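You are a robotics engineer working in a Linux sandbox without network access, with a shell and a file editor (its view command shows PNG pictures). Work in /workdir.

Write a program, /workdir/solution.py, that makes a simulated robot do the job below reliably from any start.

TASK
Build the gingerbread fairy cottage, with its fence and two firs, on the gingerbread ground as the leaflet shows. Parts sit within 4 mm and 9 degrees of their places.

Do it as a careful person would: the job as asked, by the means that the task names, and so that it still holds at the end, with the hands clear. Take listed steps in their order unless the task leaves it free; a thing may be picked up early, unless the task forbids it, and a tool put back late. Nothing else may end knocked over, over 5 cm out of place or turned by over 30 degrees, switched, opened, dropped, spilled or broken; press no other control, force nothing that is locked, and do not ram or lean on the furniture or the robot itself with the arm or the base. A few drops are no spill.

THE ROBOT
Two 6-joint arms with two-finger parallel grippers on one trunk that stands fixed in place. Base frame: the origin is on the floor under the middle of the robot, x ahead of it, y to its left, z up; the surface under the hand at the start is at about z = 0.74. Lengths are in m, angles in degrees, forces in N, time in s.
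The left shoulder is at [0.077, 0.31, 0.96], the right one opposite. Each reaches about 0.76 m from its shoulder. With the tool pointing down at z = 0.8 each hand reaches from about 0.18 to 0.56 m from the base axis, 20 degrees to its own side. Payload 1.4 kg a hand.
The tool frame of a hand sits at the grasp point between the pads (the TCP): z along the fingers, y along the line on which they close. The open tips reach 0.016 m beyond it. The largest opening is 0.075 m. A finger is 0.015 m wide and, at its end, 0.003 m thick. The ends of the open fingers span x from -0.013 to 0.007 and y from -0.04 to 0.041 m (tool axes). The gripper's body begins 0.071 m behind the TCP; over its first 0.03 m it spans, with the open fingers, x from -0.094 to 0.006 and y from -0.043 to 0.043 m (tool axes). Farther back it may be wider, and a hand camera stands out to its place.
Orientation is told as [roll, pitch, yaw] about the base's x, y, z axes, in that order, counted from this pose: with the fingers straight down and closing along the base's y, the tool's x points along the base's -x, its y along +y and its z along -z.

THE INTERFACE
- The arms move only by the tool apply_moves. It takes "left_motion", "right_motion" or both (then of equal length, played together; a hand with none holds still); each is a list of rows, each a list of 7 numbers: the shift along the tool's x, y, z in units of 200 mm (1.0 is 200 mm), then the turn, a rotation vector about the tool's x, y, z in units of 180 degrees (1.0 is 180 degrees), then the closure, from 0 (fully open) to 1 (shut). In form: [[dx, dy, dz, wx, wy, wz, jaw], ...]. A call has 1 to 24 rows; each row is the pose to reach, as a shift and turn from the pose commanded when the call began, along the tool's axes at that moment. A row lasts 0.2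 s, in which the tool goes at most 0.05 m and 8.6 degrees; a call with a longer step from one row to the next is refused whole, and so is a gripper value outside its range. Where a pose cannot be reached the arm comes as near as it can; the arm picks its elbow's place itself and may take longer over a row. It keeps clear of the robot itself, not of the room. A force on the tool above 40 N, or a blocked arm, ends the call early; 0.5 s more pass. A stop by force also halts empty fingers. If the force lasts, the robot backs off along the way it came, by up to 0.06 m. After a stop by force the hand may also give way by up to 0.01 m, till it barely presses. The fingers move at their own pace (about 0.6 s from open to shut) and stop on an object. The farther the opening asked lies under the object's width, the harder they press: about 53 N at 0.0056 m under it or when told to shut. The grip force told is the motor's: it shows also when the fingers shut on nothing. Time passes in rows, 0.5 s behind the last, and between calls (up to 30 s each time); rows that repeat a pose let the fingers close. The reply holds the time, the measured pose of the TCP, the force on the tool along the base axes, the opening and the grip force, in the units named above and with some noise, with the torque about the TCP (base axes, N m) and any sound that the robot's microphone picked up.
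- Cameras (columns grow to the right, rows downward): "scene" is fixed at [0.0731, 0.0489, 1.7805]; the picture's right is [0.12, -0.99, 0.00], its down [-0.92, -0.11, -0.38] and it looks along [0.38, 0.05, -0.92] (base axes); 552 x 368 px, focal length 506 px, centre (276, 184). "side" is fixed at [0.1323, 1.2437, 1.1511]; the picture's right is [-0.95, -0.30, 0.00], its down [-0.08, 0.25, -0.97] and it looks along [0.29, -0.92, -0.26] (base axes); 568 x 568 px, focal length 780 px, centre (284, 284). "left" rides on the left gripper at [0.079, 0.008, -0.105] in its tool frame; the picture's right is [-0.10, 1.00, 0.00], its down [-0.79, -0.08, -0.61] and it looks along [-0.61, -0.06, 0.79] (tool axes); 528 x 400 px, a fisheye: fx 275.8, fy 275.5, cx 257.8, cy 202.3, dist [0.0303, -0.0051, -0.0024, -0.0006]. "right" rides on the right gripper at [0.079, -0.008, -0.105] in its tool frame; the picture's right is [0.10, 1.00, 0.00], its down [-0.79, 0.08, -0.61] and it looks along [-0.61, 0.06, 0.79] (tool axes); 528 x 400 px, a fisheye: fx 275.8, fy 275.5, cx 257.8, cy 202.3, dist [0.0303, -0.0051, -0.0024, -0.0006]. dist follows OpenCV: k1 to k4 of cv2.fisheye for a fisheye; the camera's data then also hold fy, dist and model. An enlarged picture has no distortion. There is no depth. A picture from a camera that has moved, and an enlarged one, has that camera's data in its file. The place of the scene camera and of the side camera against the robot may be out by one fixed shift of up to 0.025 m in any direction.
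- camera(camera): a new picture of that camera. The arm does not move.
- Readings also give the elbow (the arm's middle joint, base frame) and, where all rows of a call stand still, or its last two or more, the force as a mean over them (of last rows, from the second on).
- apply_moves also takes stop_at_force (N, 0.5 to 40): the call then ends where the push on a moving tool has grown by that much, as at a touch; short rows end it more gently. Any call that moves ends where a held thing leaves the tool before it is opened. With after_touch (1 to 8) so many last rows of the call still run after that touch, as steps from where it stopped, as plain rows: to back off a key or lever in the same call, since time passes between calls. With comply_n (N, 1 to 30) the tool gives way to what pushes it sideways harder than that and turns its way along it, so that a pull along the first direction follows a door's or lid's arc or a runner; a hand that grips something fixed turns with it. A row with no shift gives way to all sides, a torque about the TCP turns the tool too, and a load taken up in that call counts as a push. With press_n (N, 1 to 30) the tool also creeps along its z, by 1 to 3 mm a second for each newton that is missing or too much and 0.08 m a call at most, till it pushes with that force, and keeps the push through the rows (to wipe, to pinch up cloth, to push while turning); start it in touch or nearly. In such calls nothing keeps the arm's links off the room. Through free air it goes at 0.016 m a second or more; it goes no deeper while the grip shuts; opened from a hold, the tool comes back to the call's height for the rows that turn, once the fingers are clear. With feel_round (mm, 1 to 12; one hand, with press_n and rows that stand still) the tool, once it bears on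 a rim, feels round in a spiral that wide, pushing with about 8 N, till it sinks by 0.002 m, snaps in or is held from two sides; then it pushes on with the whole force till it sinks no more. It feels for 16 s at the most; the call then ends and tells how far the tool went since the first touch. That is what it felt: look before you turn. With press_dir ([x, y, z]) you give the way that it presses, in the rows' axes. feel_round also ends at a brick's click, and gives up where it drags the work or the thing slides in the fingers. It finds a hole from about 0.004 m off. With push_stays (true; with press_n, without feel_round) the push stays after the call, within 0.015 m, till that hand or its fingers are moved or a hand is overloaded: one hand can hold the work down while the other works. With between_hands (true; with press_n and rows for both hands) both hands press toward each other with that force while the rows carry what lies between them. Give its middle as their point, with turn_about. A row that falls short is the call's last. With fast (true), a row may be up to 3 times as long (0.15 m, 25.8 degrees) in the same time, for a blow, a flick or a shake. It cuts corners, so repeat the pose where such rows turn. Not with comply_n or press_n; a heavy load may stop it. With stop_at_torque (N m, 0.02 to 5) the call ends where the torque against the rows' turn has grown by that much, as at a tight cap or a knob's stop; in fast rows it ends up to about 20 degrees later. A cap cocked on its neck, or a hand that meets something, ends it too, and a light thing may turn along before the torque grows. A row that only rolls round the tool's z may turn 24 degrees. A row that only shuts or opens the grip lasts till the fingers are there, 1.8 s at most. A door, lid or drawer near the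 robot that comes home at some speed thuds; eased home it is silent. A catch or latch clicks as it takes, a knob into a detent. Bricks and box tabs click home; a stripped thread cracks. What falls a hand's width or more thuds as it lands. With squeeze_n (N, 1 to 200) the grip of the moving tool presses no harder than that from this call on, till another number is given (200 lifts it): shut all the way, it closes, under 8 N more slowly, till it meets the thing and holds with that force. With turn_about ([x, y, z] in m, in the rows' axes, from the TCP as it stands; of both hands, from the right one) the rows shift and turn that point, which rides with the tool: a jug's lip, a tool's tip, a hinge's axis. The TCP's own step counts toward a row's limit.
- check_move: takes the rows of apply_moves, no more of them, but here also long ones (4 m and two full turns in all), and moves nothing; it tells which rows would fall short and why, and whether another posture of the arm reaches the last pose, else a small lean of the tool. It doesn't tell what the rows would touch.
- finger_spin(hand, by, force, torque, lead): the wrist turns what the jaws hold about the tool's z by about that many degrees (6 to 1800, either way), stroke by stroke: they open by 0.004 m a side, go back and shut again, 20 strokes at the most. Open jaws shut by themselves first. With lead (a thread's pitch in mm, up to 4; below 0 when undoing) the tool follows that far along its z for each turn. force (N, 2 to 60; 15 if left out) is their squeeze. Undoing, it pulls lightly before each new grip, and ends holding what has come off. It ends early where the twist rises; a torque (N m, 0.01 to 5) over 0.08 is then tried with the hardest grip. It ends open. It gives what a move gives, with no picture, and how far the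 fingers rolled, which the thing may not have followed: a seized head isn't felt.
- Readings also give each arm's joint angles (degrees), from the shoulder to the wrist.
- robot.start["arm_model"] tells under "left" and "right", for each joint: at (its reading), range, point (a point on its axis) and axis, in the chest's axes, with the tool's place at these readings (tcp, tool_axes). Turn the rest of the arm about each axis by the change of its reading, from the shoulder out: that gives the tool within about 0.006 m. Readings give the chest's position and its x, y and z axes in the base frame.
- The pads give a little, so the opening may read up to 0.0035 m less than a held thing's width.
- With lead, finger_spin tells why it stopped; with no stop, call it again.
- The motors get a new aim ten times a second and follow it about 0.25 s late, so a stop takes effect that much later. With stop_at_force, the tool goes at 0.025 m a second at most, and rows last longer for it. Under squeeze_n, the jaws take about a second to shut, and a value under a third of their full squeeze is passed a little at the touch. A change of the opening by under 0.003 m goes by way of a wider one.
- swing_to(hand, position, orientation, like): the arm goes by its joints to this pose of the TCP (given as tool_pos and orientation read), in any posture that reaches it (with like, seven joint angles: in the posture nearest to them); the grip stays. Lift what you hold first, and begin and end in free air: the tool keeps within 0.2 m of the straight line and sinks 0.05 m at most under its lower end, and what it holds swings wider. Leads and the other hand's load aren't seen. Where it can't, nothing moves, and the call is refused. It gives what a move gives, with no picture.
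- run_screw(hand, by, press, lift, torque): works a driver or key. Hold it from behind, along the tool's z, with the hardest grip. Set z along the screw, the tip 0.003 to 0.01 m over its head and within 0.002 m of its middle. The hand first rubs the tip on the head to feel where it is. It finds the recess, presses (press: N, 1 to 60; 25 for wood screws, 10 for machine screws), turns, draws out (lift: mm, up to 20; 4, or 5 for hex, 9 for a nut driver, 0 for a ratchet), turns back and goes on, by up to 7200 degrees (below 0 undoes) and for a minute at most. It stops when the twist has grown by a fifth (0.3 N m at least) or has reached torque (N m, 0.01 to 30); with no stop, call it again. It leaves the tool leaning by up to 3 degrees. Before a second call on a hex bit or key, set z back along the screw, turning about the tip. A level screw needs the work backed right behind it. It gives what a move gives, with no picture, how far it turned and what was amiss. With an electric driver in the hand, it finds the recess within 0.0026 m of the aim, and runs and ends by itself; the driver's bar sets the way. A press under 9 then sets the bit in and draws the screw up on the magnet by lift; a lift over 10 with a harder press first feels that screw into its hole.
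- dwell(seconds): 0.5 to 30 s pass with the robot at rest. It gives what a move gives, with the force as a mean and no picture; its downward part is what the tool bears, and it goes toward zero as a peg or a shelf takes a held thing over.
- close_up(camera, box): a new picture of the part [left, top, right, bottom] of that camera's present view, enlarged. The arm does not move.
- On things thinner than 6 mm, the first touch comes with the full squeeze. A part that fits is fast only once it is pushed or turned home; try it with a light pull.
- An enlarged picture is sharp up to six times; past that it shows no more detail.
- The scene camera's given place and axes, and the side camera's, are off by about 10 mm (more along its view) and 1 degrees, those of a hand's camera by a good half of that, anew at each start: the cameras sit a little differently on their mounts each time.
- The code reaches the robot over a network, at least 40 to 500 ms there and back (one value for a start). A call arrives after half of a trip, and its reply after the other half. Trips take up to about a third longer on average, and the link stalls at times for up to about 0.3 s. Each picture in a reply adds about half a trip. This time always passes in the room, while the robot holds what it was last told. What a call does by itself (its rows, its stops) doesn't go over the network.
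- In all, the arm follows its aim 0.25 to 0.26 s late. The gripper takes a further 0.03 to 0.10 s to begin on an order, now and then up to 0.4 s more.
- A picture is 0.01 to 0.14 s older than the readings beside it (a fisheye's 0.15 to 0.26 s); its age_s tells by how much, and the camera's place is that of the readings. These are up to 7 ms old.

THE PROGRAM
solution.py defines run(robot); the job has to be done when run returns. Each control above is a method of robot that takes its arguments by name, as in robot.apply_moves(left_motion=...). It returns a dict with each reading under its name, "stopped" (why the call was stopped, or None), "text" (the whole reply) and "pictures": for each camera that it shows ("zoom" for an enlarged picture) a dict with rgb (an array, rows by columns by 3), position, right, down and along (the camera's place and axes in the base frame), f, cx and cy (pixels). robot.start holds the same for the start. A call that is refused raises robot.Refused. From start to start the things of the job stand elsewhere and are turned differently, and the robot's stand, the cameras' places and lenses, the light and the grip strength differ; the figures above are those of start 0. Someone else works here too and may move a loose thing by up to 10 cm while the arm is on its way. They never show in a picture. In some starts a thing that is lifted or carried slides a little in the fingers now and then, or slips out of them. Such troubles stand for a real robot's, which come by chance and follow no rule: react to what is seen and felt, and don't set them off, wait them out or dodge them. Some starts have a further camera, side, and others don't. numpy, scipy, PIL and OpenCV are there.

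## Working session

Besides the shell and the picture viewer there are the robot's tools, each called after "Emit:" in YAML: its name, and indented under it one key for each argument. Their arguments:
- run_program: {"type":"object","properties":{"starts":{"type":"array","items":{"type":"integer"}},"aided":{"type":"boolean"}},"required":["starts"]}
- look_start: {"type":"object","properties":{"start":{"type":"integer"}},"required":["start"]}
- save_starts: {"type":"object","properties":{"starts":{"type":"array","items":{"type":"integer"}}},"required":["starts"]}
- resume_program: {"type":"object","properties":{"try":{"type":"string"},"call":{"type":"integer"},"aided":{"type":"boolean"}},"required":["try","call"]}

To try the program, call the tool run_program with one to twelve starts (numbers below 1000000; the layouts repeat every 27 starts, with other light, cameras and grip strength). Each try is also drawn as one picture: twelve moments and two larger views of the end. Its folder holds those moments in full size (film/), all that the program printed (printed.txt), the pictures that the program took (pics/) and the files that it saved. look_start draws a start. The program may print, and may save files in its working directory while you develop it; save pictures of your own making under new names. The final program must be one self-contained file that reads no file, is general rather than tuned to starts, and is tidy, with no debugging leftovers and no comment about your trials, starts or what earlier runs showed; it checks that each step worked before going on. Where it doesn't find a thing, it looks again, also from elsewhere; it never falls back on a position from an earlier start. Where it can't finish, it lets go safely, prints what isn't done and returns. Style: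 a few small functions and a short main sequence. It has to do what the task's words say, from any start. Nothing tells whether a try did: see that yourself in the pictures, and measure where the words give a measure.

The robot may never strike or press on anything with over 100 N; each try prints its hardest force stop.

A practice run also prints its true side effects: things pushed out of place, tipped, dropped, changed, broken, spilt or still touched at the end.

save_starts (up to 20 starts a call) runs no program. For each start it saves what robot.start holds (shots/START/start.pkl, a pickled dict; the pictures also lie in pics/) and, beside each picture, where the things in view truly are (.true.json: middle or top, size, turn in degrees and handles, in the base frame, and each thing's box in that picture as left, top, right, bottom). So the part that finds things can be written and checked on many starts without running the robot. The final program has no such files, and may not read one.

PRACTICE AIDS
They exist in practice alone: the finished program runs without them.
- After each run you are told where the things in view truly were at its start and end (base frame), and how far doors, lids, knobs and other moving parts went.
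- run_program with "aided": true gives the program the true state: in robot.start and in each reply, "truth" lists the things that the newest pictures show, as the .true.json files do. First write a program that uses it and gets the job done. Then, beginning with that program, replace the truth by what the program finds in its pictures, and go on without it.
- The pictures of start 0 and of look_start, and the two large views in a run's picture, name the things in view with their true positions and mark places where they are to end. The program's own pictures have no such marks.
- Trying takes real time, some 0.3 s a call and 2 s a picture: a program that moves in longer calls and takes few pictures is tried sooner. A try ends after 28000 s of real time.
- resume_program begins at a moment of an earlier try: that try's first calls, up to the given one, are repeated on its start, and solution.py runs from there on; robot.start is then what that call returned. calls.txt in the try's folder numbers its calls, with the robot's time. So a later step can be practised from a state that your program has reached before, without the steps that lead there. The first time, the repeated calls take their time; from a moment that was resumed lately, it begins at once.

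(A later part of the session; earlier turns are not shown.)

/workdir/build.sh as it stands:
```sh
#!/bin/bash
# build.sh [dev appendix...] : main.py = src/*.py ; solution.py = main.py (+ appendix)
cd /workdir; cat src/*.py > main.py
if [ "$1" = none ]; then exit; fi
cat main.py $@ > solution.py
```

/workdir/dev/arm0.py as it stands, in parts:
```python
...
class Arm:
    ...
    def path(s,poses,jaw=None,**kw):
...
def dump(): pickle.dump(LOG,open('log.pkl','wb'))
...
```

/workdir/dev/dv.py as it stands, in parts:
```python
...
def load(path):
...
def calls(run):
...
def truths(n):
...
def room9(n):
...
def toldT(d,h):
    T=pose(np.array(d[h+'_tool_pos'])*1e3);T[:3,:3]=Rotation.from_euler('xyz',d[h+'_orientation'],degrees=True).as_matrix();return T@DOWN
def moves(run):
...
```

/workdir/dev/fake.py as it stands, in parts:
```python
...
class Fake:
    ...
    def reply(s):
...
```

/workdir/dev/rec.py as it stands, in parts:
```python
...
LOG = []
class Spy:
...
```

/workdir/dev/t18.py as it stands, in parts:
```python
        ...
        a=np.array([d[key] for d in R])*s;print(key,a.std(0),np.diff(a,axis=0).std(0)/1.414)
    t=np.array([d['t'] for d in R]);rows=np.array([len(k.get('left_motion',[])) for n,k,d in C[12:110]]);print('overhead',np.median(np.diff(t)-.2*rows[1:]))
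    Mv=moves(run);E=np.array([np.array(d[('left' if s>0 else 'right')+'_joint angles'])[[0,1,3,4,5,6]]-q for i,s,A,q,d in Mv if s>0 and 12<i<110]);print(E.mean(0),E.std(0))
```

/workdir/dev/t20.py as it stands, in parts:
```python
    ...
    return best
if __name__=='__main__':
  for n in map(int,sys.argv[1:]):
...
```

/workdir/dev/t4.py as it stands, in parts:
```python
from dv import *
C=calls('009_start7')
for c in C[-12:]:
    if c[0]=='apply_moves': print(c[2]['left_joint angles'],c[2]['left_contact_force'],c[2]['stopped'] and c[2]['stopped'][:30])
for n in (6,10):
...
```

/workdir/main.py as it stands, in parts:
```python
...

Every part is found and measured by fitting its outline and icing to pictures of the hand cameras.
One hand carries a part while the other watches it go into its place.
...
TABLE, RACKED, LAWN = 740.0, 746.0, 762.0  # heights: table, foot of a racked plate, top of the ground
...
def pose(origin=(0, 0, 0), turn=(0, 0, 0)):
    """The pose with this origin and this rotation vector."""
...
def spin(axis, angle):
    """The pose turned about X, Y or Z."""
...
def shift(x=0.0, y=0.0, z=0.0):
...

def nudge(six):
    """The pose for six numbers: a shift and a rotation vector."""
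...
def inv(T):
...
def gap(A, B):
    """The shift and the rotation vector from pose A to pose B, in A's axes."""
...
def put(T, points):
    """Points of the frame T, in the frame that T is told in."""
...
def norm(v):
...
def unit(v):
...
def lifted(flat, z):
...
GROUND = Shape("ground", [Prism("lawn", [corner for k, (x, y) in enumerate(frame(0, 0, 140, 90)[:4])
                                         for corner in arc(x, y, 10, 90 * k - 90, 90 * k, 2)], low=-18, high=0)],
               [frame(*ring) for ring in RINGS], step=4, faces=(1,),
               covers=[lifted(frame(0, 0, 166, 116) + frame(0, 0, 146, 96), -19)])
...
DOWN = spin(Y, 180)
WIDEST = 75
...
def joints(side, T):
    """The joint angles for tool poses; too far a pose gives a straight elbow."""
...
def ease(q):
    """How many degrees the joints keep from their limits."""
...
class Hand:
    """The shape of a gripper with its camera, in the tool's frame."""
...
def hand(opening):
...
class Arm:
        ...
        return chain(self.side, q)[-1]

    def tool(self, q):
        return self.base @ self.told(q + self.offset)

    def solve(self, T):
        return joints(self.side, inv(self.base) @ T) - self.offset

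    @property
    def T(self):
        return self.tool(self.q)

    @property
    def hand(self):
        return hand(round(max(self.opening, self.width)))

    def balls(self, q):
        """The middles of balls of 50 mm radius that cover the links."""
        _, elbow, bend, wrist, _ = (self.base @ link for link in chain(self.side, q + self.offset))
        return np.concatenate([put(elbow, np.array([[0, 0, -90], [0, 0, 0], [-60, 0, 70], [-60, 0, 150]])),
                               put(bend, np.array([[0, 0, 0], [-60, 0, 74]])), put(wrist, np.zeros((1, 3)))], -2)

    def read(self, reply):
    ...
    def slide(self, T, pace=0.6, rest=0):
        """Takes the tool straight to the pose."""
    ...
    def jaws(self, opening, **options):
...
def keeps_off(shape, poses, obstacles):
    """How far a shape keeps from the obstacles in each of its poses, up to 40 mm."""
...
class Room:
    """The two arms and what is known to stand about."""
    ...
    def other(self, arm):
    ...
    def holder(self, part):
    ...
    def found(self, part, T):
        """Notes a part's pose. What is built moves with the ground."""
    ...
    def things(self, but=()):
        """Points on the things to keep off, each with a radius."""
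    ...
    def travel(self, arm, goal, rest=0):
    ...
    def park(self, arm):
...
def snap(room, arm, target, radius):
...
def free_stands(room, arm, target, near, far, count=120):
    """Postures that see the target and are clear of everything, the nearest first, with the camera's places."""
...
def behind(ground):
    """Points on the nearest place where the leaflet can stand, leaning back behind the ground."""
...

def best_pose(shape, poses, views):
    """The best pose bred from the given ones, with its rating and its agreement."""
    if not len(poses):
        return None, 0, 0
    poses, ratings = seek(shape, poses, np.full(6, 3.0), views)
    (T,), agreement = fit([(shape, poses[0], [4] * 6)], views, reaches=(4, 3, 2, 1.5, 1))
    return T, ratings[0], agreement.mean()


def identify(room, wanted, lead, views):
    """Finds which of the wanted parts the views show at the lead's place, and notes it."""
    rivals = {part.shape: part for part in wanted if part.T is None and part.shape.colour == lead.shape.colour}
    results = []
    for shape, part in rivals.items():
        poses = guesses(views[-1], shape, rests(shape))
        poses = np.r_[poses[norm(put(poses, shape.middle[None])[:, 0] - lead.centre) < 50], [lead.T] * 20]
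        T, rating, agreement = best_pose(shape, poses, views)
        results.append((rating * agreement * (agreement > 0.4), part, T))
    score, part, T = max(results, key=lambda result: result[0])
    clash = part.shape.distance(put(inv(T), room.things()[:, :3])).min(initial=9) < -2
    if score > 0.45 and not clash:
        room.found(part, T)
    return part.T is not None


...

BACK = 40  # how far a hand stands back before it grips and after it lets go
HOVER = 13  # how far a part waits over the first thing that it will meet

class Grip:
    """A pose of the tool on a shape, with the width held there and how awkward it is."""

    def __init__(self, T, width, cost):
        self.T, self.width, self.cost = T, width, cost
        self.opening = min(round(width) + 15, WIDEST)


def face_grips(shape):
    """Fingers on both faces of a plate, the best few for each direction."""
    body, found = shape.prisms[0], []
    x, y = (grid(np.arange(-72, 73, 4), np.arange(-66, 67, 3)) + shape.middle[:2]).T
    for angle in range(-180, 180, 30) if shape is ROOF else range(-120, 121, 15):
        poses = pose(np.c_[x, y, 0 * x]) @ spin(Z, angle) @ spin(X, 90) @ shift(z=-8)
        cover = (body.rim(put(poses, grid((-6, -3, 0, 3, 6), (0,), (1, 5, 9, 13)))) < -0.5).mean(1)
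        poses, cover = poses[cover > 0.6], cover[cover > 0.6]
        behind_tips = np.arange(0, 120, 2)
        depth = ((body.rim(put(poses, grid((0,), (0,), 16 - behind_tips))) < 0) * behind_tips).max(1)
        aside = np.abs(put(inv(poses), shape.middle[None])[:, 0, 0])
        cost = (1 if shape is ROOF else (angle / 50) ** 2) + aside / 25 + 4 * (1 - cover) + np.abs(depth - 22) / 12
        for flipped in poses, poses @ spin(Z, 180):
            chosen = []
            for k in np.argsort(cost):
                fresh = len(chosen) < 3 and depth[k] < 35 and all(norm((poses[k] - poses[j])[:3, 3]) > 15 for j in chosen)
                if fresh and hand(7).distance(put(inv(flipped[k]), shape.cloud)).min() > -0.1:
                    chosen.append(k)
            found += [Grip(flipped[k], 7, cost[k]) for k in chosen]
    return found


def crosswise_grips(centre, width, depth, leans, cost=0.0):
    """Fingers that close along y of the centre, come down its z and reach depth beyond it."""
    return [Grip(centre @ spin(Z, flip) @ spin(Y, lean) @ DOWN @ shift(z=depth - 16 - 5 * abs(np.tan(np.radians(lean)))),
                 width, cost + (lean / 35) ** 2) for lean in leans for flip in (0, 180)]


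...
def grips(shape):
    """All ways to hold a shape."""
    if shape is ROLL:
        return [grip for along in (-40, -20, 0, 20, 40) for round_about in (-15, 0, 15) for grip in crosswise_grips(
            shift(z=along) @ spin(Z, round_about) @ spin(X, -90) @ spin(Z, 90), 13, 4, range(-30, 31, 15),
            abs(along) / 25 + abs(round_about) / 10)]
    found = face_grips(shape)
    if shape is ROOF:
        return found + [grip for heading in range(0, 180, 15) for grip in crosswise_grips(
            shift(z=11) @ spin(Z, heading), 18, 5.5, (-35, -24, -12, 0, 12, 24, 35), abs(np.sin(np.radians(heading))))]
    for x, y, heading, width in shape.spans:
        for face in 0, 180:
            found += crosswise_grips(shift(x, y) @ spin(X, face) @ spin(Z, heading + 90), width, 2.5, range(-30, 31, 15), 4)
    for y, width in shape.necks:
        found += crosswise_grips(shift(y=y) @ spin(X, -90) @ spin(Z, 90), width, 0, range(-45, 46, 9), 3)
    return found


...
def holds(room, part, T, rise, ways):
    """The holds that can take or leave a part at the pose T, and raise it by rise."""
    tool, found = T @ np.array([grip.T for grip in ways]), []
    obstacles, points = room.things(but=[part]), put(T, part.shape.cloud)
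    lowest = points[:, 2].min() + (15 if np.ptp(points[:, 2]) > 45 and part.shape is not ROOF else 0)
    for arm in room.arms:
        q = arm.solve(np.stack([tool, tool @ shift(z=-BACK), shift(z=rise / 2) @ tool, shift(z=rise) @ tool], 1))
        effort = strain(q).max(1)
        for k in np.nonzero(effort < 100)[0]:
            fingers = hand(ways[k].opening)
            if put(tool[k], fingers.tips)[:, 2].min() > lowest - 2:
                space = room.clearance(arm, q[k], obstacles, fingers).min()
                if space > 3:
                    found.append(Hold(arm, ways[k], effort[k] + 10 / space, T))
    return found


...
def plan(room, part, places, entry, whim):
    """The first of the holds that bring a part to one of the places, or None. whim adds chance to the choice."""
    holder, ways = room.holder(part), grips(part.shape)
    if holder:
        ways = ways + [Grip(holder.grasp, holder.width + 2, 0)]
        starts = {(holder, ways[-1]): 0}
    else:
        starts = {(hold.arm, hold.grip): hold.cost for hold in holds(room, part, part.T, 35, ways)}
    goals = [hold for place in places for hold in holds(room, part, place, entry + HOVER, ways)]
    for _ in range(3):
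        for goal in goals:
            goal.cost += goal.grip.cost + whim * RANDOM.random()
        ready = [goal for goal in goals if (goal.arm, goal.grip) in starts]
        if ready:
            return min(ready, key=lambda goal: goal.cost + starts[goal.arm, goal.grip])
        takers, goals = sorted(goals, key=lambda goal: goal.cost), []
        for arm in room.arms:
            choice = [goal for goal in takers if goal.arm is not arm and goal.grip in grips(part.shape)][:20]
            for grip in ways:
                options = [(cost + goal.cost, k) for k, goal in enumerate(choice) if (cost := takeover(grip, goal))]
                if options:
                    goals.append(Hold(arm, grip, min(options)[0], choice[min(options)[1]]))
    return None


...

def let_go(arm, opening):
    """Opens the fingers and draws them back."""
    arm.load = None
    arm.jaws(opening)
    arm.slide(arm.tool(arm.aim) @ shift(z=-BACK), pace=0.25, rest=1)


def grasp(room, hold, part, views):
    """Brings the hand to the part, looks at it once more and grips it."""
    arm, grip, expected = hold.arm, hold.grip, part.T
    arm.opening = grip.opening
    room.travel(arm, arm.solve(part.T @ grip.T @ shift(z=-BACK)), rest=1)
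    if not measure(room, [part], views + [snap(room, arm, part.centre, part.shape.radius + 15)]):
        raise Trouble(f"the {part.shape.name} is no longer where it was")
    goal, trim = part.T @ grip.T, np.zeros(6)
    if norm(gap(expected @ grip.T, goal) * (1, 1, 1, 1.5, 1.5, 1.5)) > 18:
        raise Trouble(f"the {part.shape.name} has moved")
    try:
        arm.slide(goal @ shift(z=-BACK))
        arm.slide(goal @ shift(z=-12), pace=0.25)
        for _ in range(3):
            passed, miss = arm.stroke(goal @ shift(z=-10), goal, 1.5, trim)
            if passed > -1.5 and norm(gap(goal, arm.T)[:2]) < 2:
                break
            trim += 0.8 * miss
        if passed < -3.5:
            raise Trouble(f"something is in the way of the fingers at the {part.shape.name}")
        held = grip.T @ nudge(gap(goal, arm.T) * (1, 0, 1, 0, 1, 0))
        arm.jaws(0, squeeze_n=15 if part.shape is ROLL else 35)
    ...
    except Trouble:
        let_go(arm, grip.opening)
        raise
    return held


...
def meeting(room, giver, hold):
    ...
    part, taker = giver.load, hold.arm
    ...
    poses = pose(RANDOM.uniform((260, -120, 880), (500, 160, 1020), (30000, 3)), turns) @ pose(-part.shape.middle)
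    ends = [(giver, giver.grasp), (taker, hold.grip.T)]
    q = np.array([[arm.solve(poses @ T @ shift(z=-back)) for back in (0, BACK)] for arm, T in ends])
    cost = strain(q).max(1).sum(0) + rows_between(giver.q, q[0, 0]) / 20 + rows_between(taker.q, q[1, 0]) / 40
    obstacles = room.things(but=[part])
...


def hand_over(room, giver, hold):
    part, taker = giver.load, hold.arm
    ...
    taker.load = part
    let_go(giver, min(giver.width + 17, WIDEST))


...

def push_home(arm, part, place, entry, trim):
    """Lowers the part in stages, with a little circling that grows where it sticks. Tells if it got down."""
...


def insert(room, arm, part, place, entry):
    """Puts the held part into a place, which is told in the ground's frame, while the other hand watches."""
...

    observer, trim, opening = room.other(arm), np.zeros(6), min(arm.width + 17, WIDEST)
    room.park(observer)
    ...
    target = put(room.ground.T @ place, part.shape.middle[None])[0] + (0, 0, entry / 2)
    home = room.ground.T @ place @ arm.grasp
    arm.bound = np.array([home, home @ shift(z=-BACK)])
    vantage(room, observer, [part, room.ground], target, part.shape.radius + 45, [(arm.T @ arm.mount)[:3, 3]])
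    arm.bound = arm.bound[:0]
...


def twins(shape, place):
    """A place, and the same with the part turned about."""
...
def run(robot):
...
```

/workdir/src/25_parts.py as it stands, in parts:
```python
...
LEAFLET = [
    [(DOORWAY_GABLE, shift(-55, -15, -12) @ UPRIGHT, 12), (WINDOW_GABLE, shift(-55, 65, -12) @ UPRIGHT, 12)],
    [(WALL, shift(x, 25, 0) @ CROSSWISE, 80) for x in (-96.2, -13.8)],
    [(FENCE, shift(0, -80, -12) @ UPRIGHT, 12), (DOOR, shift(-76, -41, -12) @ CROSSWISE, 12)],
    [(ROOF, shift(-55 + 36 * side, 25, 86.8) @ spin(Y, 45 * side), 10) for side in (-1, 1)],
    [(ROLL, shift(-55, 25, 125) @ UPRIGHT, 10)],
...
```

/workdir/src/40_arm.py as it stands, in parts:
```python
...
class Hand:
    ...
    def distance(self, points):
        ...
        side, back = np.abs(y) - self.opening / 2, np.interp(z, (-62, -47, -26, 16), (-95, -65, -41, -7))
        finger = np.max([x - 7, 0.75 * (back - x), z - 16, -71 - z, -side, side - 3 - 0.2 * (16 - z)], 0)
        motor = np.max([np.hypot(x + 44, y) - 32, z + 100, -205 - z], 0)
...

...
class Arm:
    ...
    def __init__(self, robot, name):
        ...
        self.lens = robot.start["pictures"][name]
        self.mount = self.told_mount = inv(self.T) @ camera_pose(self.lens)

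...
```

```bash
cd /workdir && python3 - <<'E'
s=open('src/70_grips.py').read()
s=s.replace('''BACK = 40  # how far a hand stands back before it grips and after it lets go
''','')
s=s.replace('''    """A pose of the tool on a shape, with the width held there and how awkward it is."""

    def __init__(self, T, width, cost):
        self.T, self.width, self.cost = T, width, cost
        self.opening = min(round(width) + 15, WIDEST)
''','''    """A pose of the tool on a shape, with the width held there and how awkward it is.

    Before it grips and after it lets go, the hand has the given opening and stands back along its fingers.
    """

    def __init__(self, shape, T, width, cost=0.0):
        self.T, self.width, self.cost = T, width, cost
        self.opening = min(round(width) + 15, WIDEST)
        x, y, z = put(inv(T), shape.cloud).T
        self.back = 26 - z[(np.abs(x) < 12) & (np.abs(y) < self.opening / 2 + 5)].min(initial=-6)
        self.away = T @ shift(z=-self.back)
''')
s=s.replace('''                fresh = len(chosen) < 3 and depth[k] < 35 and all(''','''                fresh = len(chosen) < 3 and depth[k] < 45 and all(''')
s=s.replace('found += [Grip(flipped[k], 7, cost[k]) for k in chosen]','found += [Grip(shape, flipped[k], 7, cost[k]) for k in chosen]')
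s=s.replace('''def crosswise_grips(centre, width, depth, leans, cost=0.0):
    """Fingers that close along y of the centre, come down its z and reach depth beyond it."""
    return [Grip(centre @ spin(Z, flip) @ spin(Y, lean) @ DOWN @ shift(z=depth - 16 - 5 * abs(np.tan(np.radians(lean)))),
                 width, cost + (lean / 35) ** 2) for lean in leans for flip in (0, 180)]
''','''def crosswise_grips(shape, centre, width, depth, leans, cost):
    """Fingers that close along y of the centre, come down its z and reach depth beyond it."""
    poses = {lean: spin(Y, lean) @ DOWN @ shift(z=depth - 16 - 5 * abs(np.tan(np.radians(lean)))) for lean in leans}
    return [Grip(shape, centre @ spin(Z, flip) @ T, width, cost + (lean / 35) ** 2) for lean, T in poses.items() for flip in (0, 180)]
''')
s=s.replace('crosswise_grips(\n            shift(','crosswise_grips(\n            shape, shift(').replace('crosswise_grips(shift(','crosswise_grips(shape, shift(')
s=s.replace('''    tool, found = T @ np.array([grip.T for grip in ways]), []
''','''    tool, away, found = T @ [grip.T for grip in ways], T @ [grip.away for grip in ways], []
''').replace('[tool, tool @ shift(z=-BACK), shift','[tool, away, shift')
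s=s.replace('ways + [Grip(holder.grasp, holder.width + 2, 0)]','ways + [holder.grip]')
open('src/70_grips.py','w').write(s)
s=open('src/40_arm.py').read()
s=s.replace('''    def balls(self, q):''','''    @property
    def grip(self):
        return Grip(self.load.shape, self.grasp, self.width + 2)

    def balls(self, q):''')
open('src/40_arm.py','w').write(s)
s=open('src/80_work.py').read()
s=s.replace('''def let_go(arm, opening):
    """Opens the fingers and draws them back."""
    arm.load = None
    arm.jaws(opening)
    arm.slide(arm.tool(arm.aim) @ shift(z=-BACK), pace=0.25, rest=1)
''','''def let_go(arm, grip):
    """Opens the fingers and draws them back."""
    arm.load = None
    arm.jaws(grip.opening)
    arm.slide(arm.tool(arm.aim) @ shift(z=-grip.back - 3), pace=0.25, rest=1)
''')
s=s.replace('arm.solve(part.T @ grip.T @ shift(z=-BACK))','arm.solve(part.T @ grip.away)').replace('arm.slide(goal @ shift(z=-BACK))','arm.slide(part.T @ grip.away)')
s=s.replace('let_go(arm, grip.opening)','let_go(arm, grip)').replace('let_go(giver, min(giver.width + 17, WIDEST))','let_go(giver, giver.grip)').replace('let_go(arm, opening)','let_go(arm, arm.grip)')
s=s.replace('''    ends = [(giver, giver.grasp), (taker, hold.grip.T)]
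    q = np.array([[arm.solve(poses @ T @ shift(z=-back)) for back in (0, BACK)] for arm, T in ends])
''','''    q = np.array([[arm.solve(poses @ grip.T), arm.solve(poses @ grip.away)] for arm, grip in ((giver, giver.grip), (taker, hold.grip))])
''')
s=s.replace('observer, trim, opening = room.other(arm), np.zeros(6), min(arm.width + 17, WIDEST)','observer, trim = room.other(arm), np.zeros(6)')
s=s.replace('''    home = room.ground.T @ place @ arm.grasp
    arm.bound = np.array([home, home @ shift(z=-BACK)])
''','''    arm.bound = room.ground.T @ place @ [arm.grasp, arm.grip.away]
''')
open('src/80_work.py','w').write(s)
E
./build.sh none
cat > dev/mock.py <<'E'
"runs main.py's logic on a kinematic world with true poses instead of vision"
from fake import *
import traceback
class World(Fake):
    def __init__(s,n,things=None):
        super().__init__(n);s.things=[[a,b] for a,b in (things or truths(n))];s.held={};s.bumps={};s.pics=0;s.slip=None
    def apply_moves(s,**kw):
        h='left' if 'left_motion' in kw else 'right';T0=s.T[h];w0=s.w[h];rows=np.array(kw[h+'_motion']);jaw=rows[-1,6]
        super().apply_moves(**kw);T=T0@nudge(rows[:,:6]*(200,200,200,180,180,180))
        assert ease(joints(1 if h=='left' else -1,T)).min()>-1.5,'limit'
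        if jaw<1: s.held.pop(h,None)
        elif h not in s.held and w0>.001:
            for th in s.things:
                if th[0] is GROUND: continue
                x,y,z=put(inv(s.T[h])@th[1],np.r_[th[0].cloud,np.concatenate(th[0].edges)[:,0]]).T;m=(abs(x)<8)&(z<17)&(z>-15)&(abs(y)<w0*500+1)
                if m.sum()>1: s.held[h]=(th,inv(s.T[h])@th[1],np.ptp(y[m])-1.5)
        if h in s.held:
            th,rel,w=s.held[h];th[1]=s.T[h]@rel;s.w[h]=w/1e3
            if s.slip and s.slip(s,th): del s.held[h];s.w[h]=0
        for th in s.things:
            if th[0] is GROUND or h in s.held and th is s.held[h][0]: continue
            d=keeps_off(hand(round(s.w[h]*1e3)),T,lifted(put(th[1],th[0].cloud),0)).min()
            if d<-1.5: s.bumps[h[0]+'>'+th[0].name]=min(round(d,1),s.bumps.get(h[0]+'>'+th[0].name,0))
        return s.reply()
    def close_up(s,camera,box):
        r=super().close_up(camera,box);r['pictures']['zoom']['rgb']=np.zeros((8,8,3),np.uint8);s.pics+=1;return r
def play(n,things=None,verbose=False,slip=None):
    W=World(n,things);W.slip=slip;notes=[]
    def learn(room):
        room.ground.T=[t[1] for t in W.things if t[0] is GROUND][0];room.leaflet=behind(room.ground.T);room.ground.th=[t for t in W.things if t[0] is GROUND][0]
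    def survey(room):
        free=list(W.things)
        for p in room.parts:
            k=[k for k,t in enumerate(free) if t[0] is p.shape][0];p.th=free.pop(k);room.found(p,p.th[1]);p.th[1]=p.T
        room.floor=LAWN+10
    def measure(room,parts,views,enough=0):
        for p in parts:
            if norm(gap(p.T,p.th[1])[:3])>40: return False
        for p in parts: room.found(p,p.th[1])
        return True
    def search(room,wanted,patches):
        for p in wanted: room.found(p,p.th[1])
    M.learn_arms,M.survey,M.measure,M.search=learn,survey,measure,search
    if not hasattr(M,'plan0'): M.plan0=M.plan
    def plan(room,part,*a,**k):
        h=M.plan0(room,part,*a,**k);x=h;t=part.shape.name[:4]+':'
        while isinstance(x,Hold): t+=f'{x.arm.name[0].upper()}{x.grip.width:.0f}';x=x.then
        notes.append(t+(f'({h.cost:.0f})' if h else 'none'));return h
    M.plan=plan;M.print=lambda *a:notes.append('['+' '.join(map(str,a))+']')
    t=time.time()
    try: M.run(W)
    except Exception: traceback.print_exc()
    print(n,f'robot {W.t:.0f}s calls {W.calls} pics {W.pics} cpu {time.time()-t:.0f}s',W.bumps,' '.join(x for k,x in enumerate(notes) if x not in notes[max(0,k-2):k]))
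if __name__=='__main__':
    for n in sys.argv[1:]: play(int(n))
E
cd dev; export OMP_NUM_THREADS=1; (timeout 550 python3 mock.py 0 6 &  timeout 550 python3 mock.py 1 8; wait)
```

```text
1 robot 399s calls 250 pics 48 cpu 20s {} door:L72(4) door:L7(1) door:L7(2) [Not finished: the doorway gable could not be put in]
8 robot 400s calls 248 pics 48 cpu 22s {} door:L7(1) [Not finished: the doorway gable could not be put in]
0 robot 394s calls 248 pics 48 cpu 25s {} door:L7(1) door:R7(1) door:R7(1) door:L7(2) door:L7(1) door:R7(2) [Not finished: the doorway gable could not be put in]
6 robot 391s calls 248 pics 48 cpu 24s {} door:L7(1) door:R7(1) door:R7(2) [Not finished: the doorway gable could not be put in]
```

```bash
cd /workdir/dev && python3 - <<'E'
s=open('mock.py').read()
s=s.replace("if jaw<1: s.held.pop(h,None)","""if jaw<1 and h in s.held:
            th=s.held.pop(h)[0]
            if not s.held: th[1]=shift(z=4)@th[1]""")
open('mock.py','w').write(s)
E
export OMP_NUM_THREADS=1; (timeout 570 python3 mock.py 0 6 3 5 &  timeout 570 python3 mock.py 1 8 4 7; wait)
```

```text
0 robot 151s calls 86 pics 20 cpu 15s {} door:L7(1) wind:L7(2) wall:none [no hand can bring the wall to its place; trying again] [Not finished: the wall could not be put in]
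6 robot 144s calls 84 pics 20 cpu 12s {'l>window gable': np.float64(-1.6)} door:L7(1) wind:L72(4) wall:none [no hand can bring the wall to its place; trying again] [Not finished: the wall could not be put in]
3 robot 143s calls 84 pics 20 cpu 14s {} door:L72(4) wind:L72(4) wall:none [no hand can bring the wall to its place; trying again] [Not finished: the wall could not be put in]
5 robot 149s calls 86 pics 20 cpu 12s {} door:L7(1) wind:L72(5) wall:none [no hand can bring the wall to its place; trying again] [Not finished: the wall could not be put in]
1 robot 146s calls 84 pics 20 cpu 15s {} door:L72(4) wind:L72(5) wall:none [no hand can bring the wall to its place; trying again] [Not finished: the wall could not be put in]
8 robot 152s calls 86 pics 20 cpu 12s {} door:L7(1) wind:L7(1) wall:none [no hand can bring the wall to its place; trying again] [Not finished: the wall could not be put in]
4 robot 101s calls 56 pics 14 cpu 53s {} door:L72(5) wind:none [no hand can bring the window gable to its place; trying again] [Not finished: the window gable could not be put in]
7 robot 148s calls 84 pics 20 cpu 14s {} door:L72(4) wind:L72(5) wall:none [no hand can bring the wall to its place; trying again] [Not finished: the wall could not be put in]
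```

```bash
cd /workdir/dev && cat > t23.py <<'E'
from fake import *
room=Room(Fake(0));G=[T for s,T in truths(0) if s is GROUND][0];room.ground.T=G;room.floor=772
items=sum(LEAFLET,[])
for k,(shape,place,entry) in enumerate(items):
    p=room.parts[k];ob=room.things(but=[p]);res=[]
    if len(ob):
      for g in grips(shape):
        for tw in twins(shape,place)[:1]:
            T=G@tw@np.array([g.T,g.away]);c=keeps_off(hand(g.opening),T,ob).min();low=put(T,Hand.corners)[...,2].min()
            if low>775: res.append((round(c,1),round(g.cost,1),g.width,put(g.T,np.array([[0,0,16]]))[0,:2].round().tolist(),round(np.degrees(np.arctan2(g.T[0,2],-g.T[1,2])))))
      res.sort(key=lambda r:-r[0]);print(shape.name,sum(r[0]>3 for r in res),len(res),str(res[:4]).replace('np.float64',''))
    p.T=G@place
E
python3 t23.py
```

```text
window gable 71 72 [((40.0), (2.2), 7, [9.0, 90.0], -60), ((40.0), (0.9), 7, [18.0, 80.0], -45), ((40.0), (1.4), 7, [6.0, 92.0], -45), ((40.0), (1.6), 7, [22.0, 65.0], -45)]
wall 0 42 [((1.7), (0.1), 7, [2.0, 37.0], -15), ((1.7), (0.1), 7, [-2.0, 37.0], 15), ((-2.7), (1.4), 7, [26.0, 42.0], -45), ((-2.7), (1.0), 7, [24.0, 41.0], -30)]
wall 0 42 [((1.3), (0.1), 7, [2.0, 37.0], -15), ((1.3), (0.1), 7, [-2.0, 37.0], 15), ((-2.8), (0.9), 7, [-8.0, 41.0], -30), ((-2.8), (0.9), 7, [8.0, 41.0], 30)]
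fence 33 36 [((33.2), (1.5), 7, [26.0, 25.0], -45), ((29.7), (0.8), 7, [12.0, 24.0], -30), ((29.4), (1.1), 7, [10.0, 25.0], -45), ((27.1), (0.8), 7, [12.0, 24.0], -30)]
door 4 58 [((6.3), (1.8), 7, [-0.0, 1.0], 30), ((5.9), (1.3), 7, [-6.0, 18.0], 15), ((5.8), (1.0), 7, [-4.0, 16.0], 30), ((3.4), (0.1), 7, [-2.0, 33.0], 15)]
roof 165 189 [((18.8), (1.7), 18, [-1.0, -1.0], -45), ((18.8), (1.7), 18, [-1.0, 1.0], -135), ((18.3), (0.0), 18, [0.0, 0.0], 90), ((18.3), (0.0), 18, [-0.0, 0.0], -90)]
roof 159 189 [((18.8), (1.7), 18, [1.0, 1.0], 135), ((18.8), (1.7), 18, [1.0, -1.0], 45), ((18.3), (0.1), 18, [-1.0, 0.0], -90), ((18.3), (0.0), 18, [0.0, 0.0], 90)]
ridge roll 58 150 [((6.3), 1.6, 13, [0.0, -4.0], 0), ((6.3), 1.6, 13, [-0.0, -4.0], 0), ((6.3), 0.8, 13, [0.0, -4.0], 0), ((6.3), 0.8, 13, [-0.0, -4.0], 0)]
forked fir half 43 60 [((40.0), (1.2), 7, [6.0, 39.0], -45), ((40.0), (2.1), 7, [2.0, 54.0], -45), ((40.0), (1.2), 7, [6.0, 39.0], -45), ((40.0), (2.1), 7, [2.0, 54.0], -45)]
forked fir half 43 60 [((40.0), (1.2), 7, [6.0, 39.0], -45), ((40.0), (2.1), 7, [2.0, 54.0], -45), ((40.0), (1.2), 7, [6.0, 39.0], -45), ((40.0), (2.1), 7, [2.0, 54.0], -45)]
pointed fir half 17 72 [((23.0), 4.7, 38, [0.0, 57.0], 0), ((23.0), 4.7, 38, [0.0, 57.0], 0), ((23.0), 4.7, 38, [-0.0, 53.0], 0), ((23.0), 4.1, 38, [-0.0, 52.0], 0)]
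pointed fir half 18 72 [((23.0), 4.7, 38, [0.0, 57.0], 0), ((23.0), 4.7, 38, [0.0, 57.0], 0), ((23.0), 4.7, 38, [-0.0, 53.0], 0), ((23.0), 4.1, 38, [-0.0, 52.0], 0)]
```

```bash
cd /workdir && ls runs/009_start1/film runs/007_start3 runs/007_start3/pics | head -50; python3 - <<'E'
import sys;sys.path.insert(0,'dev')
from dv import *
import glob
# pictures in which the other hand shows large
best=[]
for run in ('009_start1','009_start6','009_start7','009_start10'):
    n=int(run.split('start')[1]);room,V,parts=room9(n);C=calls(run);LOG,_=pickle.load(open(f'runs/{run}/log.pkl','rb'))
    for e,(tag,p,T,b,a) in zip(LOG,V):
        o=room.other(a);d=[c[2] for c in C[:e['call']] if o.name+'_tool_pos' in c[2]][-1]
        To=o.tool(joints(o.side,toldT(d,o.name)));s=put(inv(T)@To,np.array([[-20,0,-20]]))[0];u=p['f']*s[:2]/s[2]
        if s[2]>0 and abs(u).max()<230: best.append((round(p['f']/s[2],2),run,e['call'],tag))
print(sorted(best,key=lambda b:-b[0])[:10])
E
```

```text
runs/007_start3:
calls.txt
film
film.png
fr.txt
pics
printed.txt
solution.py

runs/007_start3/pics:
000_left.json
000_left.png
000_right.json
000_right.png
000_scene.json
000_scene.png
000_side.json
000_side.png

runs/009_start1/film:
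00_0s.png
01_18s.png
02_45s.png
03_72s.png
04_96s.png
05_115s.png
06_129s.png
07_156s.png
08_185s.png
09_219s.png
10_258s.png
11_295s.png
[(np.float64(0.8), '009_start6', 84, 3), (np.float64(0.69), '009_start7', 33, 'cal'), (np.float64(0.61), '009_start6', 21, 'cal')]
```

```bash
cd /workdir && sed -i 's/side - 3 - 0.2 \* (16 - z)\]/side - 3 - 0.07 * (16 - z)]/' src/40_arm.py && cat > dev/log.py <<'E'
import sys
np.set_printoptions(precision=1, suppress=True, linewidth=200)
_log = open('log.txt', 'w'); _ms = open('meas.pkl', 'wb'); SPY = None; ROOM = None
def L(*a): print(f'{SPY.n:4d} {SPY.t:6.0f} cpu{time.process_time():4.0f}', *a, file=_log, flush=True)
def wrap(owner, name, after):
    old = owner[name] if isinstance(owner, dict) else getattr(owner, name)
    def new(*a, **k):
        try: r = old(*a, **k)
        except Trouble as e: L(name, 'TROUBLE', e); raise
        after(r, *a, **k); return r
    owner.__setitem__(name, new) if isinstance(owner, dict) else setattr(owner, name, new)
G_ = globals()
def state(room):
    return dict(arms=[{k: getattr(a, k) for k in ('offset', 'base', 'mount', 'told_mount', 'aim', 'q', 'opening', 'width', 'grasp', 'lens')} for a in room.arms],
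                loads=[room.parts.index(a.load) if a.load else None for a in room.arms], ground=room.ground.T, parts=[(p.T, p.place) for p in room.parts], floor=room.floor, leaflet=room.leaflet)
def restore(room, s):
    for a, d, k in zip(room.arms, s['arms'], s['loads']): a.__dict__.update(d); a.load = None if k is None else room.parts[k]
    room.ground.T, room.floor, room.leaflet = s['ground'], s['floor'], s['leaflet']
    for p, (T, place) in zip(room.parts, s['parts']): p.T, p.place = T, place
def keep(room, tag): L('STATE', tag); pickle.dump(state(room), open(f'state{SPY.n}.pkl', 'wb'))
def _snap(v, room, arm, *a): v.call = SPY.n; v.truth = SPY.truth
wrap(G_, 'snap', _snap)
_LASTFIT = [None]
wrap(G_, 'fit', lambda r, *a, **k: _LASTFIT.__setitem__(0, r))
_measure = measure
def measure(room, parts, views, **k):
    before = [p.T for p in parts]; ok = _measure(room, parts, views, **k); ag = _LASTFIT[0][1]
    L('measure', ok, [v.call for v in views], *[f'{p.shape.name} {np.array2string(a, precision=2)} moved {gap(b @ pose(p.shape.middle), p.T @ pose(p.shape.middle))}' for p, b, a in zip(parts, before, ag)])
    pickle.dump(dict(n=SPY.n, ok=ok, names=[p.shape.name for p in parts], before=before, after=[p.T for p in parts], views=[(v.call, v.T, v.range, [(getattr(s, 'name', None) or s.opening, T) for s, T in v.blockers]) for v in views]), _ms); _ms.flush()
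    return ok
wrap(G_, 'best_pose', lambda r, shape, poses, views: r[1] > 0.8 and r[2] > .25 and L(' pose', shape.name, [v.call for v in views], put(r[0], shape.middle[None])[0], f'{r[1]:.2f} {r[2]:.2f}'))
wrap(G_, 'identify', lambda r, room, wanted, lead, views: L('identify', lead.shape.name, r, 'left', sum(p.T is None for p in wanted)))
def _plan(h, room, part, *a, **k):
    t = ''
    while isinstance(h, Hold): g = h.grip; t += f' {h.arm.name} w{g.width:.0f} tips {put(g.T, np.array([[0, 0, 16]]))[0]} z {np.array2string(g.T[:3, 2], precision=2)} cost {h.cost:.1f};'; h = h.then
    L('plan', part.shape.name, t)
wrap(G_, 'plan', _plan)
wrap(Arm, 'stroke', lambda r, arm, start, end, beyond, trim: L(f'  stroke passed {r[0]:.1f}', 'load' if arm.load else 'tool', gap(end @ inv(arm.grasp), arm.load.T) if arm.load else gap(end, arm.T), 'F', SPY.last[arm.name + '_contact_force']))
wrap(Arm, 'jaws', lambda r, arm, opening, **k: L(f'  jaws {opening:.0f} -> {arm.width:.1f}', SPY.last[arm.name + '_finger_force']))
wrap(G_, 'push_home', lambda r, arm, part, place, *a: L('  push_home', r, gap(place, part.T), 'F', SPY.last[arm.name + '_contact_force']))
def _seated(r, room, part, place):
    m = pose(part.shape.middle); off = min((gap(room.ground.T @ t @ m, part.T @ m) for t in twins(part.shape, place)), key=norm)
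    if norm(off[:3]) < 60: L('seated', part.shape.name, r, off)
wrap(G_, 'seated', _seated)
for _n in ('hand_over', 'pick', 'insert', 'locate', 'meeting', 'vantage'): wrap(G_, _n, lambda *a, **k: None)
wrap(G_, 'build', lambda r, room, part, *a: keep(room, 'built ' + part.shape.name))
wrap(G_, 'survey', lambda r, room: keep(room, 'surveyed'))
wrap(G_, 'learn_arms', lambda r, room: (keep(room, 'learnt'), L([(a.offset, gap(a.told_mount, a.mount)) for a in room.arms])))
_init = Room.__init__
def _roominit(self, robot):
    global ROOM
    _init(self, robot); ROOM = self
Room.__init__ = _roominit
_run = run
def run(robot):
    global SPY
    SPY = Spy(robot)
    try: _run(SPY)
    except Exception: traceback.print_exc(file=sys.stdout)
    L('end'); print(f'end t={SPY.t:.0f} calls={SPY.n} cpu={time.process_time():.0f} built={sum(p.place is not None for p in ROOM.parts)}')
E
cat > dev/exp3.py <<'E'
_learn = learn_arms
def learn_arms(room):
    _learn(room)
    left, right = room.arms; out = []
    left.opening = 22
    room.travel(left, left.solve(pose((380, 60, 960)) @ spin(Z, -20) @ spin(X, -35) @ DOWN))
    target = put(left.T, np.array([[-20, 0, -35]]))[0]
    for way in (Y, X, -X, -Y, Z):
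        q, eyes = free_stands(room, right, target, 200, 330, 500)
        k = (unit(eyes - target) @ (left.T[:3, :3] @ way)).argmax()
        room.travel(right, q[k], rest=1); v = snap(room, right, target, 115); out.append((v.call, v.T, left.T, left.width))
    pickle.dump(out, open('hand.pkl', 'wb'))
    room.park(right); left.opening = 75; room.park(left)
LEAFLET[2:] = []
E
./build.sh dev/rec.py dev/log.py dev/exp3.py; cd dev; export OMP_NUM_THREADS=1; (timeout 570 python3 mock.py 0 6 3 &  timeout 570 python3 mock.py 1 8 7; wait)
```

```text
1 robot 144s calls 84 pics 20 cpu 13s {} door:L72(4) wind:L72(5) wall:none [no hand can bring the wall to its place; trying again] [Not finished: the wall could not be put in]
8 robot 330s calls 196 pics 38 cpu 28s {} door:L7(1) wind:L7(1) wall:L7(3) fenc:R7(1) door:none [no hand can bring the door to its place; trying again] [Not finished: the door could not be put in]
7 robot 326s calls 194 pics 38 cpu 33s {'l>window gable': np.float64(-2.0)} door:L72(4) wind:L72(5) wall:L7(2) wall:L7(3) fenc:R7(1) door:none [no hand can bring the door to its place; trying again] [Not finished: the door could not be put in]
0 robot 389s calls 250 pics 38 cpu 43s {} door:L7(1) wind:L7(2) wall:L7(3) fenc:R7(1) door:L30R30L7(21) [the right camera finds no place to look from; trying again] door:L8(3) door:L8(4) door:L8(3) door:L8(4) [Not finished: the door could not be put in]
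6 robot 317s calls 194 pics 38 cpu 34s {} door:L7(1) wind:L72(4) wall:L7(4) wall:L7(3) fenc:R7(1) door:none [no hand can bring the door to its place; trying again] [Not finished: the door could not be put in]
3 robot 581s calls 380 pics 58 cpu 68s {'l>doorway gable': np.float64(-1.6), 'l>roof': np.float64(-1.8)} door:L72(4) wind:L72(4) wall:L7(2) wall:L7(3) fenc:R7(1) door:L7R30L7(19) roof:L18R7(7) [the fingers missed the roof; trying again] roof:L18R7(8) roof:L18R7(9) roof:L18R7(8) roof:L18R7(9) [Not finished: the roof could not be put in]
```

Emit:
run_program:
  starts: [0,7,8]
  aided: true

```text
start 0: the program ran to its end; ended at 871 s after 346 calls; force stops 0; side effects: hut front is still touched; picture: runs/011_start0/film.png
truly, at the start (base frame, m): gingerbread ground middle [0.47, 0.077, 0.751], turned -9.0 degrees; doorway gable middle [0.563, 0.382, 0.811], turned -111.0 degrees; window gable middle [0.61, 0.365, 0.811], turned -111.0 degrees; cottage door middle [0.451, -0.148, 0.775], turned -95.0 degrees; cottage fence middle [0.442, -0.245, 0.771], turned -95.0 degrees; cottage wall middle [0.465, 0.419, 0.776], turned -111.0 degrees; forked fir half middle [0.5, -0.163, 0.788], turned -95.0 degrees; pointed fir half middle [0.55, -0.168, 0.792], turned -95.0 degrees; cottage wall middle [0.512, 0.402, 0.776], turned -111.0 degrees; forked fir half middle [0.49, -0.267, 0.788], turned -95.0 degrees; pointed fir half middle [0.54, -0.271, 0.792], turned -95.0 degrees; cottage roof middle [0.326, 0.446, 0.76], turned 2.0 degrees; cottage roof middle [0.331, 0.296, 0.76], turned 2.0 degrees; wafer ridge roll middle [0.301, -0.168, 0.752], turned 88.0 degrees; marble roof board middle [0.329, 0.371, 0.744], turned -88.0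 degrees; moss brownie middle [0.388, -0.43, 0.758], turned -90.0 degrees
truly, at the end (base frame, m): gingerbread ground middle [0.471, 0.077, 0.751], turned -8.0 degrees; doorway gable middle [0.265, 0.481, 1.073], turned -170.0 degrees; window gable middle [0.61, 0.365, 0.811], turned -111.0 degrees; cottage door middle [0.451, -0.148, 0.775], turned -95.0 degrees; cottage fence middle [0.442, -0.245, 0.771], turned -95.0 degrees; cottage wall middle [0.465, 0.419, 0.776], turned -111.0 degrees; forked fir half middle [0.5, -0.163, 0.788], turned -95.0 degrees; pointed fir half middle [0.55, -0.168, 0.792], turned -95.0 degrees; cottage wall middle [0.512, 0.402, 0.776], turned -111.0 degrees; forked fir half middle [0.49, -0.267, 0.788], turned -95.0 degrees; pointed fir half middle [0.54, -0.271, 0.792], turned -95.0 degrees; cottage roof middle [0.326, 0.446, 0.76], turned 2.0 degrees; cottage roof middle [0.331, 0.296, 0.76], turned 2.0 degrees; wafer ridge roll middle [0.301, -0.168, 0.752], turned 88.0 degrees; moss brownie middle [0.388, -0.43, 0.758], turned -90.0 degrees; marble roof board middle [0.329, 0.371, 0.744], turned -88.0 degrees
the doorway gable does not go in; trying again
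the doorway gable does not go in; trying again
the doorway gable does not go in; trying again
the doorway gable does not go in; trying again
the doorway gable does not go in; trying again
the doorway gable does not go in; trying again
the doorway gable does not go in; trying again
the doorway gable does not go in; trying again
Not finished: the doorway gable could not be put in
end t=871 calls=346 cpu=74 built=0

start 7: the program ran to its end; ended at 281 s after 111 calls; force stops 0; side effects: hut front broken; hut front is still touched; picture: runs/011_start7/film.png
truly, at the start (base frame, m): gingerbread ground middle [0.495, 0.099, 0.751], turned -95.0 degrees; doorway gable middle [0.568, 0.428, 0.811], turned -88.0 degrees; window gable middle [0.617, 0.429, 0.811], turned -88.0 degrees; cottage door middle [0.458, -0.128, 0.775], turned -90.0 degrees; cottage fence middle [0.458, -0.225, 0.771], turned -90.0 degrees; cottage wall middle [0.463, 0.424, 0.776], turned -88.0 degrees; forked fir half middle [0.508, -0.138, 0.788], turned -90.0 degrees; pointed fir half middle [0.558, -0.138, 0.792], turned -90.0 degrees; cottage wall middle [0.513, 0.426, 0.776], turned -88.0 degrees; forked fir half middle [0.508, -0.242, 0.788], turned -90.0 degrees; pointed fir half middle [0.558, -0.242, 0.792], turned -90.0 degrees; cottage roof middle [0.328, 0.52, 0.76], turned 133.0 degrees; cottage roof middle [0.344, 0.354, 0.76], turned 4.0 degrees; wafer ridge roll middle [0.648, -0.346, 0.746], turned 123.0 degrees; moss brownie middle [0.388, -0.43, 0.758], turned -90.0 degrees; marble brownie board middle [0.448, -0.43, 0.744], turned -90.0 degrees
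truly, at the end (base frame, m): gingerbread ground middle [0.495, 0.099, 0.751], turned -95.0 degrees; doorway gable middle [0.269, 0.462, 1.052], turned -82.0 degrees; window gable middle [0.618, 0.429, 0.811], turned -88.0 degrees; cottage door middle [0.458, -0.128, 0.775], turned -90.0 degrees; cottage fence middle [0.458, -0.225, 0.771], turned -90.0 degrees; cottage wall middle [0.463, 0.424, 0.776], turned -88.0 degrees; forked fir half middle [0.508, -0.138, 0.788], turned -90.0 degrees; pointed fir half middle [0.558, -0.138, 0.792], turned -90.0 degrees; cottage wall middle [0.513, 0.426, 0.776], turned -88.0 degrees; forked fir half middle [0.508, -0.242, 0.788], turned -90.0 degrees; pointed fir half middle [0.558, -0.242, 0.792], turned -90.0 degrees; cottage roof middle [0.328, 0.52, 0.76], turned 133.0 degrees; cottage roof middle [0.344, 0.354, 0.76], turned 4.0 degrees; wafer ridge roll middle [0.648, -0.346, 0.746], turned 123.0 degrees; marble roof board middle [0.338, 0.428, 0.744], turned -86.0 degrees; moss brownie middle [0.388, -0.43, 0.758], turned -90.0 degrees
the doorway gable cannot be made out over its place; trying again
the doorway gable cannot be made out over its place; trying again
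the doorway gable cannot be made out over its place; trying again
the doorway gable cannot be made out over its place; trying again
the doorway gable cannot be made out over its place; trying again
the doorway gable cannot be made out over its place; trying again
the doorway gable cannot be made out over its place; trying again
the doorway gable cannot be made out over its place; trying again
Not finished: the doorway gable could not be put in
end t=281 calls=111 cpu=76 built=0

start 8: the program ran to its end; ended at 383 s after 162 calls; force stops 0; side effects: none; picture: runs/011_start8/film.png
truly, at the start (base frame, m): gingerbread ground middle [0.476, 0.065, 0.751], turned -93.0 degrees; doorway gable middle [0.515, 0.381, 0.811], turned -100.0 degrees; window gable middle [0.564, 0.373, 0.811], turned -100.0 degrees; cottage door middle [0.476, -0.213, 0.775], turned -100.0 degrees; cottage fence middle [0.46, -0.308, 0.771], turned -100.0 degrees; cottage wall middle [0.412, 0.399, 0.776], turned -100.0 degrees; forked fir half middle [0.524, -0.231, 0.788], turned -100.0 degrees; pointed fir half middle [0.573, -0.239, 0.792], turned -100.0 degrees; cottage wall middle [0.461, 0.391, 0.776], turned -100.0 degrees; forked fir half middle [0.506, -0.333, 0.788], turned -100.0 degrees; pointed fir half middle [0.555, -0.342, 0.792], turned -100.0 degrees; cottage roof middle [0.284, 0.369, 0.76], turned -155.0 degrees; cottage roof middle [0.255, 0.217, 0.76], turned -176.0 degrees; wafer ridge roll middle [0.289, -0.143, 0.761], turned -78.0 degrees; moss brownie middle [0.338, -0.48, 0.758], turned -90.0 degrees; marble roof board middle [0.284, 0.331, 0.744], turned -91.0 degrees
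truly, at the end (base frame, m): gingerbread ground middle [0.476, 0.065, 0.751], turned -93.0 degrees; doorway gable middle [0.463, 0.12, 0.815], turned 87.0 degrees; window gable middle [0.544, 0.118, 0.815], turned 86.0 degrees; cottage door middle [0.476, -0.213, 0.775], turned -100.0 degrees; cottage fence middle [0.46, -0.308, 0.771], turned -100.0 degrees; cottage wall middle [0.507, 0.16, 0.792], turned 178.0 degrees; forked fir half middle [0.524, -0.231, 0.788], turned -100.0 degrees; pointed fir half middle [0.573, -0.239, 0.792], turned -100.0 degrees; cottage wall middle [0.5, 0.077, 0.792], turned 178.0 degrees; forked fir half middle [0.506, -0.333, 0.788], turned -100.0 degrees; pointed fir half middle [0.555, -0.342, 0.792], turned -100.0 degrees; cottage roof middle [0.284, 0.369, 0.76], turned -155.0 degrees; cottage roof middle [0.255, 0.217, 0.76], turned -176.0 degrees; wafer ridge roll middle [0.289, -0.143, 0.761], turned -78.0 degrees; moss brownie middle [0.338, -0.48, 0.758], turned -90.0 degrees; marble roof board middle [0.284, 0.331, 0.744], turned -91.0 degrees
end t=383 calls=162 cpu=59 built=4
```

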